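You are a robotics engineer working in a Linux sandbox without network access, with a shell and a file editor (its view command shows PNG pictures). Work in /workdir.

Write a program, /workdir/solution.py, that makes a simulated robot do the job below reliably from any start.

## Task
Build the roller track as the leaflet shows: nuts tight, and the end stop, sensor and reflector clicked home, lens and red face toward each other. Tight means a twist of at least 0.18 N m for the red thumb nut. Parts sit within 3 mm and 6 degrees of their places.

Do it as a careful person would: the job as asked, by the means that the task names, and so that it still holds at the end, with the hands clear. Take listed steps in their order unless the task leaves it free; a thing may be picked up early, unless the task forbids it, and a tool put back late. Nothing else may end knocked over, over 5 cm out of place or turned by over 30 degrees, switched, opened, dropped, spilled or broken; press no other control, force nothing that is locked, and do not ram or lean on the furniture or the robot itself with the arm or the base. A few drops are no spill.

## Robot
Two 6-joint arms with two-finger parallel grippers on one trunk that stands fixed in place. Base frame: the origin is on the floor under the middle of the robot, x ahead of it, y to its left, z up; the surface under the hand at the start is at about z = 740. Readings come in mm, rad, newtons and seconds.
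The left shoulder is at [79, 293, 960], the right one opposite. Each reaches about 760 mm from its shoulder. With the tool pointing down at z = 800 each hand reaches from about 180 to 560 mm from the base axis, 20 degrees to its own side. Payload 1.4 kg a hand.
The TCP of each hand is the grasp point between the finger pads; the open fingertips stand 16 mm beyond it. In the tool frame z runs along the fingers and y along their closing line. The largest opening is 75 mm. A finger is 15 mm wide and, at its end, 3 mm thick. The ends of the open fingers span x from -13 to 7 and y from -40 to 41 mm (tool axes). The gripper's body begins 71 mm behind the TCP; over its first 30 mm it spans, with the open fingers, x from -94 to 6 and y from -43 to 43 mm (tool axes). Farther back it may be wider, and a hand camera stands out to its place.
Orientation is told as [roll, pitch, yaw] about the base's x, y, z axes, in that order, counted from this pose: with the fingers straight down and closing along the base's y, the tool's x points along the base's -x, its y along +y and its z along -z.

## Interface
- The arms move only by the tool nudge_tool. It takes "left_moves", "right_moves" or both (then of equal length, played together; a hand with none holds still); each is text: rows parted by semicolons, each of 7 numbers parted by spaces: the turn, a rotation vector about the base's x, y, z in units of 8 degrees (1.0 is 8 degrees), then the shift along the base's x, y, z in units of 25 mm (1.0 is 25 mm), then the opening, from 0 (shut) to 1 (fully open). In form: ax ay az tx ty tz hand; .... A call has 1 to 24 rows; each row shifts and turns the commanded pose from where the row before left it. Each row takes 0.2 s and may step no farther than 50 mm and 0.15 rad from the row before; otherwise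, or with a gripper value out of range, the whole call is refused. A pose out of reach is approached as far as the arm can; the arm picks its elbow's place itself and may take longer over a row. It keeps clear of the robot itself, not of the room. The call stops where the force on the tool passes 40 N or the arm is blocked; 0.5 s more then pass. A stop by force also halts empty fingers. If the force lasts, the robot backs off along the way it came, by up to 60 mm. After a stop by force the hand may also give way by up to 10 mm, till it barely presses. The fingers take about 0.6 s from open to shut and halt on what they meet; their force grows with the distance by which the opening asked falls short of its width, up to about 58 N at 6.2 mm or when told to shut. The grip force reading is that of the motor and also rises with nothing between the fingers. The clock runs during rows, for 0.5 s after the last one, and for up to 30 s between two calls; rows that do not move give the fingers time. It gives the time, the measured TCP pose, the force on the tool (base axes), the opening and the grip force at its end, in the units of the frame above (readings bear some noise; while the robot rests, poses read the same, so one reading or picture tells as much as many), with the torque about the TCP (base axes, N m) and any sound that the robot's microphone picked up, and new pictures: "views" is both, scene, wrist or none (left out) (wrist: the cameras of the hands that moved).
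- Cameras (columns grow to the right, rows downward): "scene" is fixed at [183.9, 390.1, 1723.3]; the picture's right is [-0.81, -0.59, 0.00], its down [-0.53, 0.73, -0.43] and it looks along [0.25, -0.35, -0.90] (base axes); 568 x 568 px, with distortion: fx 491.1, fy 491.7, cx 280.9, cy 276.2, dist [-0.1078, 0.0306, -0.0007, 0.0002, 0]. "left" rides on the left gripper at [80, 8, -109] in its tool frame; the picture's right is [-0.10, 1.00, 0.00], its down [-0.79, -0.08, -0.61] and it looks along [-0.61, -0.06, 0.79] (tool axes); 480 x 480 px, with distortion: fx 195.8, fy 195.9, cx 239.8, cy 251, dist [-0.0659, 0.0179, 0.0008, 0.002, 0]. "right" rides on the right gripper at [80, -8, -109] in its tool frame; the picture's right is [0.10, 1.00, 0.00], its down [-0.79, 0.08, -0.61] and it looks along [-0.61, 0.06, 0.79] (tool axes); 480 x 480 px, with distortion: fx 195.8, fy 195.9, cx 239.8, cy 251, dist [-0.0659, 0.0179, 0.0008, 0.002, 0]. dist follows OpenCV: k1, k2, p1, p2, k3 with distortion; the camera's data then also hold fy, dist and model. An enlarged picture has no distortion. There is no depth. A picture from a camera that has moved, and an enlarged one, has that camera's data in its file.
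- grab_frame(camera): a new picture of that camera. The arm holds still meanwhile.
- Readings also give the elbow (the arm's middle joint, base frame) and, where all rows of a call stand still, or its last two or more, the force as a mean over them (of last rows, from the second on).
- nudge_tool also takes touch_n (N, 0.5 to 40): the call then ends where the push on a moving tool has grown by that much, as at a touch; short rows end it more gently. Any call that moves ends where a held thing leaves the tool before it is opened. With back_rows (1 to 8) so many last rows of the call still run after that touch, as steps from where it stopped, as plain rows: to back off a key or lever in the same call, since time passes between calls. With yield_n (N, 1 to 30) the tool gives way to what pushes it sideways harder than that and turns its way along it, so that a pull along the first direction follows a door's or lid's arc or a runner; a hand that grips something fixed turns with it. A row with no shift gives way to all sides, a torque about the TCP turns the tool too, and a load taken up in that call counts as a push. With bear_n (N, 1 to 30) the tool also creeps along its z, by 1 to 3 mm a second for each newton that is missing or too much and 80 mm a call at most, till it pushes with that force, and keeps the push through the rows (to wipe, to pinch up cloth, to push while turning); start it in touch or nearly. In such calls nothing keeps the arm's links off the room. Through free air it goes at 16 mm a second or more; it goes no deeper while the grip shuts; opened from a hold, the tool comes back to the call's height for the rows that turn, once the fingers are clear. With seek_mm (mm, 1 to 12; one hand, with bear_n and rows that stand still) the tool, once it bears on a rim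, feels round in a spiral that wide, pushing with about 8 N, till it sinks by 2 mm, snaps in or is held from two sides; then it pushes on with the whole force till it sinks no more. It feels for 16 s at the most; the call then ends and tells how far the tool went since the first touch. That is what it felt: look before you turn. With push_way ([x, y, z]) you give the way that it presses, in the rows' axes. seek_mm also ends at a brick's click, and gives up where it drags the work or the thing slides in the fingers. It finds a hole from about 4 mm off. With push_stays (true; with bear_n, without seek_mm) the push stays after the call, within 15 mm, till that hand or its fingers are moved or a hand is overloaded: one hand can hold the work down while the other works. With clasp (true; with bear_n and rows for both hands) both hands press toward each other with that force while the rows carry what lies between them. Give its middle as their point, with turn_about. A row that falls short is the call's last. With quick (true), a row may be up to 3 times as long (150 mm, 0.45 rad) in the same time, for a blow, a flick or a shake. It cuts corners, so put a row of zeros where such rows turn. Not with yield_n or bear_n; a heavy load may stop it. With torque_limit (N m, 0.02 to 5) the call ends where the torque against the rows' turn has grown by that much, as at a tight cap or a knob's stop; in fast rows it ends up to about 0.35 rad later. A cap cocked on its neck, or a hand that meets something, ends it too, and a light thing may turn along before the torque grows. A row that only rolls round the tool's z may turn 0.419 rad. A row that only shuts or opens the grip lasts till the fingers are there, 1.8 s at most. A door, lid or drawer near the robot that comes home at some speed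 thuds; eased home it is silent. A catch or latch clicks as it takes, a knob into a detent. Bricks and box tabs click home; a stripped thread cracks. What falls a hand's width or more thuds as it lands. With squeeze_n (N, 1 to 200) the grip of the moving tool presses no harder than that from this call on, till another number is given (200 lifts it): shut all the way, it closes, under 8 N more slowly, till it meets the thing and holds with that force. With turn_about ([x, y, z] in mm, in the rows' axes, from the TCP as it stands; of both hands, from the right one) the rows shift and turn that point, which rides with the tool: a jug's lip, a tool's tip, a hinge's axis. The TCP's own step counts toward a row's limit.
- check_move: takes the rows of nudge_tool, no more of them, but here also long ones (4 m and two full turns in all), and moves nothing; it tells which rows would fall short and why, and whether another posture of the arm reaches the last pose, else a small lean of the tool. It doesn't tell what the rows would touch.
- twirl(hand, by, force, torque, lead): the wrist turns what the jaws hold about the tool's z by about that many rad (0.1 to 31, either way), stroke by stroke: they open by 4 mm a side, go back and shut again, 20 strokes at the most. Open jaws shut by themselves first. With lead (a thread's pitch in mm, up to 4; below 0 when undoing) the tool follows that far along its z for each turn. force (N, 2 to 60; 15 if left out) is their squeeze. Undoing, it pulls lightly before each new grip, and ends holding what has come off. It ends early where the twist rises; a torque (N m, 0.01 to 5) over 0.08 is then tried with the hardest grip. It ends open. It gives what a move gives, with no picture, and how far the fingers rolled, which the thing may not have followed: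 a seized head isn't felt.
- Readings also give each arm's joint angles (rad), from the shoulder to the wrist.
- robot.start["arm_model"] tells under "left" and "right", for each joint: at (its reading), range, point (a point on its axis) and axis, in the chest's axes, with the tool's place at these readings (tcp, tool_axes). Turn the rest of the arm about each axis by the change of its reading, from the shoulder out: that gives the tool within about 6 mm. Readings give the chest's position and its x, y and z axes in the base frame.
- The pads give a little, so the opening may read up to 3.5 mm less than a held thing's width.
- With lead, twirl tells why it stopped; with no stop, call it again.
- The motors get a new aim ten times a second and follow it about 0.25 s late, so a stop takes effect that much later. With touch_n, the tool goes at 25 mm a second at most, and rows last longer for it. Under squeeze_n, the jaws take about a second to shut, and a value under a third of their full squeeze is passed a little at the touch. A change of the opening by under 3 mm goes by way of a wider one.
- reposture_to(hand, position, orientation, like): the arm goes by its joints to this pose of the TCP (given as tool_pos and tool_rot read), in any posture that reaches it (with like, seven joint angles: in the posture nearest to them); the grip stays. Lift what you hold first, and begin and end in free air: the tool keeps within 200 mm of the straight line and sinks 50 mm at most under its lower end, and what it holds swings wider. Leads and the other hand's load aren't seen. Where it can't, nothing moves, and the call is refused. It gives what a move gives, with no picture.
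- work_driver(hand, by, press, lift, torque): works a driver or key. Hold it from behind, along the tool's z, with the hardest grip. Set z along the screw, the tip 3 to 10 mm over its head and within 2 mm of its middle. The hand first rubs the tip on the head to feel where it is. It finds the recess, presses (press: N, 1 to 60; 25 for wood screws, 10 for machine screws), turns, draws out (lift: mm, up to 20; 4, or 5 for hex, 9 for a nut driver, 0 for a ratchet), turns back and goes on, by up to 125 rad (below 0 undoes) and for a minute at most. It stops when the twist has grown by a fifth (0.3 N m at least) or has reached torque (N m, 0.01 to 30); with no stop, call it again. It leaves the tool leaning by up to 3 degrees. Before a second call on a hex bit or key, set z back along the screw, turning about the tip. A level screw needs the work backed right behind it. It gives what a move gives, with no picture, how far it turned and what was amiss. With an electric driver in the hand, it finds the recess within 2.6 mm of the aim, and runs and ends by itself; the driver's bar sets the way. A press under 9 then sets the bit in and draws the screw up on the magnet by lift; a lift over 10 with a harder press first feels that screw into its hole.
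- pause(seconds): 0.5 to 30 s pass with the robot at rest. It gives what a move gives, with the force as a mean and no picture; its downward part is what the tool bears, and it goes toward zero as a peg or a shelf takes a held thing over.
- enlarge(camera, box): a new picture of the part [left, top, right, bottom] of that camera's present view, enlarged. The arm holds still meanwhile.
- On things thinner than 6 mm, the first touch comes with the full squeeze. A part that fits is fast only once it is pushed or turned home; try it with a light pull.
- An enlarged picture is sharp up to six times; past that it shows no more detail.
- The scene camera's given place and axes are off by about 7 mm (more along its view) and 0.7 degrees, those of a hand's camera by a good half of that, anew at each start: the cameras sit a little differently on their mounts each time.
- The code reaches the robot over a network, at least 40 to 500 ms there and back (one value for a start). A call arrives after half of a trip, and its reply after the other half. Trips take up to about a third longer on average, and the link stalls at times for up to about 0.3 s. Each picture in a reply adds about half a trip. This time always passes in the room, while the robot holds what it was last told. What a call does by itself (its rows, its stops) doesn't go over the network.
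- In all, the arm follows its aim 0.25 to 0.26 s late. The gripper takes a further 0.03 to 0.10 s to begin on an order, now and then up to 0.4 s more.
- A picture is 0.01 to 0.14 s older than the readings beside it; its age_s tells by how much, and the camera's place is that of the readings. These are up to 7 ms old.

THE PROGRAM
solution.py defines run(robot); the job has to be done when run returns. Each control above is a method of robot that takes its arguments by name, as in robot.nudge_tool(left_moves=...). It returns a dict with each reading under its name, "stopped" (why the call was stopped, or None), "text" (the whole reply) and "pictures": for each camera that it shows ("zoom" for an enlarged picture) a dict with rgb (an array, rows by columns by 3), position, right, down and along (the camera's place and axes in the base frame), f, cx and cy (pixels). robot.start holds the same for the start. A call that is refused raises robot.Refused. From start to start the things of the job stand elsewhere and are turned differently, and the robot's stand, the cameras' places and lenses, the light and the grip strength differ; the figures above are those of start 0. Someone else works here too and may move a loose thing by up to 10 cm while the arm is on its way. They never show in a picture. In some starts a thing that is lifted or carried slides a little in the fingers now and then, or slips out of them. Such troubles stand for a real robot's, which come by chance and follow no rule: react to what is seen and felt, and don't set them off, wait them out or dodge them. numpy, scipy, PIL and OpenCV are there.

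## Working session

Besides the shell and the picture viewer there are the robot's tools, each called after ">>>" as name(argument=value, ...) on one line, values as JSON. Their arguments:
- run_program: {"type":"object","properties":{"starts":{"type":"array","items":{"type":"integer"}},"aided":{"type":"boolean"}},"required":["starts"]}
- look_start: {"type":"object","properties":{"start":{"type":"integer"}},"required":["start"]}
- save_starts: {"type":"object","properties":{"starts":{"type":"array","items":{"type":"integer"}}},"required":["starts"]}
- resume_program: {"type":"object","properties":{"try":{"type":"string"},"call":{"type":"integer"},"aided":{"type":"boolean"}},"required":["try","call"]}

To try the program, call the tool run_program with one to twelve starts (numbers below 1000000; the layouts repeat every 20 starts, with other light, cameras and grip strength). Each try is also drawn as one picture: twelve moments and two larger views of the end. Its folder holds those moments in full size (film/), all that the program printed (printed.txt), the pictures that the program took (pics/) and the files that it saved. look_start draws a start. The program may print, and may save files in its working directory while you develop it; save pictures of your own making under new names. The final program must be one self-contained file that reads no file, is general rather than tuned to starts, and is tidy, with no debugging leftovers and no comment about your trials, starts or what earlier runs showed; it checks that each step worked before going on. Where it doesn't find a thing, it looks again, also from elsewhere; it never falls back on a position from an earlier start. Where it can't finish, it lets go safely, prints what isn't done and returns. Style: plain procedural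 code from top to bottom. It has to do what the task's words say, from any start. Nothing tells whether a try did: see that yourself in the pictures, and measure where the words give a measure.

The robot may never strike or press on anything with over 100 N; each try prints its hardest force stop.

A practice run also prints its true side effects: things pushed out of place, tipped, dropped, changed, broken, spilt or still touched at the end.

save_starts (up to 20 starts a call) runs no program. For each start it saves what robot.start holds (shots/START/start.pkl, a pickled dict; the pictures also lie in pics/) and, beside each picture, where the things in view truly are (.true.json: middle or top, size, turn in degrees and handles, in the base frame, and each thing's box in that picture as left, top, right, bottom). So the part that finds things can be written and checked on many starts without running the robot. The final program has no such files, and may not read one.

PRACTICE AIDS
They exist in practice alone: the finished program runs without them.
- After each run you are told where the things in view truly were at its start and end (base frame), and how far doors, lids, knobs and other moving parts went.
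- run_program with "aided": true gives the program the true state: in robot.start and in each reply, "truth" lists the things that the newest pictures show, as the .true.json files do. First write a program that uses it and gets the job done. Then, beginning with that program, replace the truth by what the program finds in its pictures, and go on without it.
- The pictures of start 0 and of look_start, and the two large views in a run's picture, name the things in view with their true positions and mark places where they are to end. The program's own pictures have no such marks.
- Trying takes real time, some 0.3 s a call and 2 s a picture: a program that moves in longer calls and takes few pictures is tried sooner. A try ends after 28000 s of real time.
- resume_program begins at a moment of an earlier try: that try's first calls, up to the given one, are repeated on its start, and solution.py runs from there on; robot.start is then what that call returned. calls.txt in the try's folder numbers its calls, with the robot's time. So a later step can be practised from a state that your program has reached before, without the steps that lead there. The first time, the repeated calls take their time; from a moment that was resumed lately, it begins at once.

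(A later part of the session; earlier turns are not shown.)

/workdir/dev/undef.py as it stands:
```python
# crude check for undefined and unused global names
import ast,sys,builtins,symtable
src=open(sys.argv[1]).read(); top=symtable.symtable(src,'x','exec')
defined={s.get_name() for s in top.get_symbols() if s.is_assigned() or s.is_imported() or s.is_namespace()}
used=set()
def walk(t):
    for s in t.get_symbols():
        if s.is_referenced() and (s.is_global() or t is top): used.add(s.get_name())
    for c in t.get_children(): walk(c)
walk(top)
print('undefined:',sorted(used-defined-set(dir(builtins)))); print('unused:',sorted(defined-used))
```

```bash
cd /workdir && ls && wc -l src/*.py && cat mk.sh
```

```text
dev
lg.sh
mk.sh
pics
runs
shots
solution.py
src
start0
tmp
    82 src/a_head.py
    47 src/b_kin.py
   224 src/c_models.py
   266 src/d_vision.py
   289 src/e_belief.py
   301 src/f_motion.py
   372 src/g_survey.py
   315 src/h_plan.py
   227 src/i_handle.py
   165 src/j_bring.py
   259 src/k_steps.py
    79 src/z_dev.py
  2626 total
#!/bin/bash
cd /workdir && cat src/[a-z]_*.py dev/$1.py > solution.py && python -c "import ast;ast.parse(open('solution.py').read())" && python dev/undef.py solution.py
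```

```bash
cd /workdir && cat src/a_head.py src/b_kin.py src/c_models.py
```

```text
"""Builds the roller track that the leaflet shows, with two soft arms and their hand cameras.

Lengths are in mm and poses are 4 x 4 matrices in the base frame.  Parts are measured by fitting
edge models to pictures; every fit also refines a model of the arms' errors.
"""
import re
from functools import lru_cache
from itertools import product

import cv2
import numpy as np
from scipy.linalg import eigh
from scipy.spatial import ConvexHull, distance_matrix
from scipy.spatial.transform import Rotation

TABLE = 740.0
HANDS = ('left', 'right')
SIDE = {'left': 1, 'right': -1}
UP = np.array([0.0, 0.0, 1.0])


# ---------------------------------------------------------------- geometry

def shift(x=0.0, y=0.0, z=0.0):
    T = np.eye(4)
    T[:3, 3] = x, y, z
    return T


def spin(axis, angle):
    T = np.eye(4)
    j, k = (axis + 1) % 3, (axis + 2) % 3
    T[j, j] = T[k, k] = np.cos(angle)
    T[k, j] = np.sin(angle)
    T[j, k] = -T[k, j]
    return T


def rot_x(degrees):
    return spin(0, np.radians(degrees))


def rot_y(degrees):
    return spin(1, np.radians(degrees))


def rot_z(degrees):
    return spin(2, np.radians(degrees))


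def inverse(T):
    out = np.eye(4)
    out[:3, :3] = T[:3, :3].T
    out[:3, 3] = -T[:3, :3].T @ T[:3, 3]
    return out


def apply(T, points):
    return np.asarray(points, float) @ T[:3, :3].T + T[:3, 3]


def nudged(T, d):
    """T shifted by d[:3] and turned about its own origin by d[3:], both in the outer axes."""
    out = np.eye(4)
    out[:3, :3] = cv2.Rodrigues(np.array(d[3:6], float))[0] @ T[:3, :3]
    out[:3, 3] = T[:3, 3] + d[:3]
    return out


def gap(A, B):
    """The d with nudged(B, d) == A."""
    return np.r_[A[:3, 3] - B[:3, 3], Rotation.from_matrix(A[:3, :3] @ B[:3, :3].T).as_rotvec()]


def unit(v):
    return v / np.maximum(np.linalg.norm(v, axis=-1, keepdims=True), 1e-9)


def yaw_of(T):
    return np.degrees(np.arctan2(T[1, 0], T[0, 0]))


# ---------------------------------------------------------------- arm kinematics

JOINT_LOW = np.array([-2.583, -1.536, 0.26, -1.536, 0.035, -2.059])
JOINT_HIGH = np.array([3.019, 2.059, 3.054, 1.536, 3.107, 2.059])
TOOL_DOWN = rot_y(180)


def chain(hand, q):
    """The tool's pose, and a point on each joint's axis with that axis."""
    s = -SIDE[hand]
    links = ((shift(60, 300 * SIDE[hand], 960), 2, s, 0), (shift(20, 0, 0), 1, 1, 0), (shift(0, 0, 264), 1, 1, 0),
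             (shift(-60, 0, 245), 1, 1, 0), (shift(0, 0, 74), 0, s, np.pi / 2), (np.eye(4), 2, s, 0))
    T, points, axes = np.eye(4), [], []
    for (link, axis, sign, zero), angle in zip(links, q):
        T = T @ link @ spin(axis, sign * (angle - zero))
        points.append(T[:3, 3])
        axes.append(sign * T[:3, axis])
    return T @ shift(44, 0, 166.3), np.array(points), np.array(axes)


def forward(hand, q):
    return chain(hand, q)[0]


def jacobian(hand, q):
    T, points, axes = chain(hand, q)
    return T, np.vstack([np.cross(axes, T[:3, 3] - points).T, axes.T])


def joints_for(hand, T):
    """Joint angles for a tool pose or a stack of them; the arm is stretched toward one out of reach."""
    s = -SIDE[hand]
    x, y, z, place = (T[..., :3, k] for k in range(4))
    wrist = place - 44 * x - 166.3 * z - (60, 300 * SIDE[hand], 960)
    heading = np.arctan2(wrist[..., 1], wrist[..., 0])
    cos, sin = np.cos(heading), np.sin(heading)
    pitch = np.arctan2(cos * z[..., 0] + sin * z[..., 1], -z[..., 2])
    yaw = np.arcsin(np.clip(cos * z[..., 1] - sin * z[..., 0], -1, 1))
    unrolled = -np.stack([np.cos(pitch) * cos, np.cos(pitch) * sin, np.sin(pitch)], -1)
    roll = np.arctan2(-(unrolled * y).sum(-1), (unrolled * x).sum(-1))
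    out, up = np.hypot(wrist[..., 0], wrist[..., 1]) - 20 - 74 * np.sin(pitch), wrist[..., 2] + 74 * np.cos(pitch)
    fore, bent = np.hypot(60, 245), np.arctan2(60, 245)
    elbow = np.arccos(np.clip((out ** 2 + up ** 2 - 264 ** 2 - fore ** 2) / (2 * 264 * fore), -1, 1))
    shoulder = np.arctan2(out, up) - np.arctan2(fore * np.sin(elbow), 264 + fore * np.cos(elbow))
    return np.stack([s * heading, shoulder, elbow + bent, np.pi - pitch - shoulder - elbow - bent, np.pi / 2 - s * yaw, s * roll], -1)


# ---------------------------------------------------------------- models of the things

MARK, GREEN, GREY, BLACK, BLUE, YELLOW, RED, ORANGE, WOOD, NOTHING, HAND = range(11)


def new_model():
    return {'solids': [], 'points': np.zeros((0, 3)), 'tangents': np.zeros((0, 3)), 'tubes': [], 'colours': set()}


def add_line(model, a, b, margin=0.7):
    a, b = np.array(a, float), np.array(b, float)
    length = np.linalg.norm(b - a)
    along = np.linspace(margin, length - margin, max(int(length - 2 * margin) + 1, 1))
    model['points'] = np.vstack([model['points'], a + along[:, None] * (b - a) / length])
    model['tangents'] = np.vstack([model['tangents'], np.tile((b - a) / length, (len(along), 1))])


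def add_ring(model, centre, axis, radius):
    u = unit(np.cross(axis, [0.3, 0.5, 0.8]))
    v = np.cross(axis, u)
    angle = np.linspace(0, 2 * np.pi, int(max(24, 6 * radius)), endpoint=False)[:, None]
    model['points'] = np.vstack([model['points'], centre + radius * (np.cos(angle) * u + np.sin(angle) * v)])
    model['tangents'] = np.vstack([model['tangents'], np.cos(angle) * v - np.sin(angle) * u])


def add_hull(model, corners, colour, side_colour=None):
    corners = np.array(corners, float)
    planes = np.unique(np.round(ConvexHull(corners).equations, 5), axis=0)
    colours = np.where(np.abs(planes[:, 2]) < 0.5, side_colour or colour, colour)
    centre = corners.mean(0)
    model['colours'].add(colour)
    model['solids'].append({'planes': planes, 'colours': colours, 'centre': centre, 'corners': corners,
                            'reach': np.linalg.norm(corners - centre, axis=1).max()})


def add_box(model, xs, ys, zs, colour, edges='all', side_colour=None):
    add_hull(model, [(x, y, z) for x in xs for y in ys for z in zs], colour, side_colour)
    ring = [(xs[0], ys[0]), (xs[1], ys[0]), (xs[1], ys[1]), (xs[0], ys[1])]
    for a, b in zip(ring, ring[1:] + ring[:1]):
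        if edges:
            add_line(model, (*a, zs[1]), (*b, zs[1]))
        if edges == 'all':
            add_line(model, (*a, zs[0]), (*b, zs[0]))
            add_line(model, (*a, zs[0]), (*a, zs[1]))


def add_tube(model, a, b, radius, colour, rings=(0, 1), sides=True):
    a, b = np.array(a, float), np.array(b, float)
    axis, half = unit(b - a), np.linalg.norm(b - a) / 2
    model['colours'].add(colour)
    model['solids'].append({'axis': axis, 'half': half, 'radius': radius, 'colour': colour, 'centre': (a + b) / 2,
                            'corners': np.array([a, b]), 'reach': np.hypot(half, radius)})
    for end in rings:
        add_ring(model, (a, b)[end], axis, radius)
    if sides:
        model['tubes'].append((a, b, radius))


def both(half, middle=0.0):
    return middle - half, middle + half


def add_hole(model, x, height, radius):
    for a, b in ((height - 1, height + 0.05), (1, -0.05)):
        add_tube(model, (x, 0, a), (x, 0, b), radius, MARK, rings=(1,), sides=False)


# In the plate's frame x runs toward the end stop and y away from the label; z starts at the table.
PLATE_TOP, STUD_TOP, SOCKET_TOP = 12.0, 70.0, 24.5
RAIL_HEIGHT, STRIP_HEIGHT, NUT_HEIGHT, NECK = 34.0, 12.0, 15.0, 51.0
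STUD_X, STUD_Y = 125.0, 62.0
NOTCHES = 32.0 * np.arange(-3, 4)
CRADLE_NOTCHES = 36.0 * np.arange(-3, 4)
SOCKET_X, SOCKET_Y, SLOT_X = 64.0, 94.0, 156.0


def plate_model():
    model = new_model()
    add_box(model, both(169.6), both(107.5), (0, PLATE_TOP), GREY, edges='top', side_colour=GREEN)
    add_box(model, (-110.2, 9.8), (-100.7, -82.8), (PLATE_TOP, PLATE_TOP + 0.1), MARK, edges='top')
    add_box(model, both(8.75, SLOT_X), both(29.55), (PLATE_TOP, SOCKET_TOP), BLACK)
    for side in (-1, 1):
        add_box(model, both(10.7, SOCKET_X), both(10.7, side * SOCKET_Y), (PLATE_TOP, SOCKET_TOP), BLACK)
        for x in both(STUD_X):
            add_tube(model, (x, side * STUD_Y, PLATE_TOP), (x, side * STUD_Y, STUD_TOP - 0.7), 2.8, GREY)
    return model


def rail_model():
    model, top = new_model(), RAIL_HEIGHT
    add_box(model, both(140), both(8), (0, 25), BLUE, edges=None)
    ends = [[(-140, 0), (-140, top)]]
    for x in NOTCHES:
        ends += [[(x - 5, top), (x - 3.1, top - 2.3), (x - 3.1, 25)], [(x + 3.1, 25), (x + 3.1, top - 2.3), (x + 5, top)]]
    ends.append([(140, top), (140, 0)])
    for start, end in zip(ends[::2], ends[1::2]):
        add_hull(model, [(x, y, z) for x, z in start + end for y in both(8)], BLUE)
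    profile = sum(ends, [])
    for (x, z), (next_x, next_z) in zip(profile, profile[1:] + profile[:1]):
        add_line(model, (x, -8, z), (x, 8, z))
        for y in both(8):
            add_line(model, (x, y, z), (next_x, y, next_z))
    for x in both(STUD_X):
        add_hole(model, x, top, 3.6)
    return model


def strip_model():
    model = new_model()
    add_box(model, both(140), both(8), (0, STRIP_HEIGHT), YELLOW)
    for x in both(STUD_X):
        add_hole(model, x, STRIP_HEIGHT, 3.7)
    return model


def roller_model(colour):
    model = new_model()
    add_tube(model, (-51.7, 0, 0), (51.7, 0, 0), 9, colour, sides=colour != GREY)    # steel mirrors what is beside it
    for side in (-1, 1):
        add_tube(model, (side * 51.7, 0, 0), (side * 67, 0, 0), 2.5, GREY, rings=(1,))
    return model


def nut_model():
    model = new_model()
    add_tube(model, (0, 0, 0), (0, 0, 5.2), 7, RED, rings=(0,))
    add_tube(model, (0, 0, 5.2), (0, 0, NUT_HEIGHT), 13, RED)
    add_hole(model, 0, NUT_HEIGHT, 3.2)
    return model


def stop_model():
    model = new_model()
    add_box(model, both(25), both(4), (0, 60), BLACK)
    return model


def sensor_model():
    """The lens looks along +x, and so points the black triangle on top."""
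    model = new_model()
    add_box(model, both(5.5), both(5.5), (0, NECK), BLACK)
    add_box(model, both(11.2), both(9.5), (NECK, 77.5), YELLOW)
    add_tube(model, (11.2, 0, 64), (14.2, 0, 64), 5.5, MARK, rings=(1,), sides=False)
    add_hull(model, [(x, y, z) for x, y in ((8, 0), (-6.5, -6.2), (-6.5, 6.2)) for z in (77, 77.6)], BLACK)
    return model


def reflector_model():
    """The red face looks along +x."""
    model = new_model()
    add_box(model, both(5.5), both(5.5), (0, NECK), BLACK)
    add_box(model, (-4.7, 5.3), both(11.4), (NECK, 80), BLACK)
    add_box(model, (5.3, 6), both(10.4), (52, 79.3), RED)
    return model


def cradle_model():
    model = new_model()
    add_box(model, both(128), both(62), (0, 4), WOOD, edges=None)
    cuts = np.r_[-128, np.add.outer(CRADLE_NOTCHES, both(3.6)).ravel(), 128]
    for ys in ((-62, -56), (56, 62)):
        add_box(model, both(128), ys, (4, 17.5), WOOD, edges=None)
        for xs in zip(cuts[::2], cuts[1::2]):
            add_box(model, xs, ys, (17.5, 23.3), WOOD, edges='top')
    return model


def holder_model():
    model = new_model()
    add_box(model, both(95), both(35), (0, 6), WOOD, edges='top', side_colour=GREEN)
    for xs, ys in ((both(9, 65), both(30)), (both(11, -5), both(11)), (both(11, -70), both(11))):
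        add_box(model, xs, ys, (6, 14.4), WOOD, edges='top')
    return model


def table_model(outline):
    model = new_model()
    add_hull(model, [(x, y, z) for x, y in outline for z in (-30, 0)], GREEN)
    return model


@lru_cache(maxsize=32)
def finger_model(opening):
    """The true outline of both fingers, in the tool's frame."""
    model = new_model()
    cuts = ((16, 5.7, -5.3, 0, 2.73), (0, 6.4, -19, 0, 5.03), (-12.6, 7.1, -28.9, 0.5, 6.77), (-45, 7.1, -54.4, 1.5, 20.2))
    for side in (-1, 1):
        rings = [[(x, side * (opening / 2 + y), z) for x, y in ((front, inner), (front, outer), (back, inner), (back, inner + 2))]
                 for z, front, back, inner, outer in cuts]
        for low, high in zip(rings, rings[1:]):
            add_hull(model, low + high, BLACK)
            for a, b in zip(low[:3], high):
                add_line(model, a, b, 0.27)
        for b in rings[0][1:3]:
            add_line(model, rings[0][0], b, 0.27)
    return model


@lru_cache(maxsize=32)
def gripper_model(opening):
    """All of the hand that can run into things."""
    model = new_model()
    model.update(solids=list(finger_model(opening)['solids']), points=finger_model(opening)['points'])
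    for side in (-1, 1):
        add_box(model, (-72, 7), sorted((side * opening / 2, side * (opening / 2 + 20))), (-71, -45), BLACK)
    add_box(model, (-94, 7), both(46), (-101, -71), BLACK)
    add_box(model, (-80, 70), both(30), (-190, -101), BLACK)
    add_box(model, both(15, 80), both(22), both(15, -109), BLACK)
    return model


@lru_cache(maxsize=32)
def hand_model(opening):
    """A generous outline of the hand, which tells what it hides."""
    model = new_model()
    for side in (-1, 1):
        corners = ((8, -1.5, 18.5), (8, 5, 18.5), (-8, -1.5, 18.5), (-8, 5, 18.5), (9, -1.5, -71), (9, 27, -50),
                   (9, 27, -71), (-80, -1.5, -71), (-80, 12, -71))
        add_hull(model, [(x, side * (opening / 2 + y), z) for x, y, z in corners], HAND)
    add_box(model, (-96, 10), both(56), (-105, -60), HAND, edges=None)
    add_tube(model, (-44, 0, -105), (-44, 0, -200), 36, HAND, rings=(), sides=False)
    return model
```

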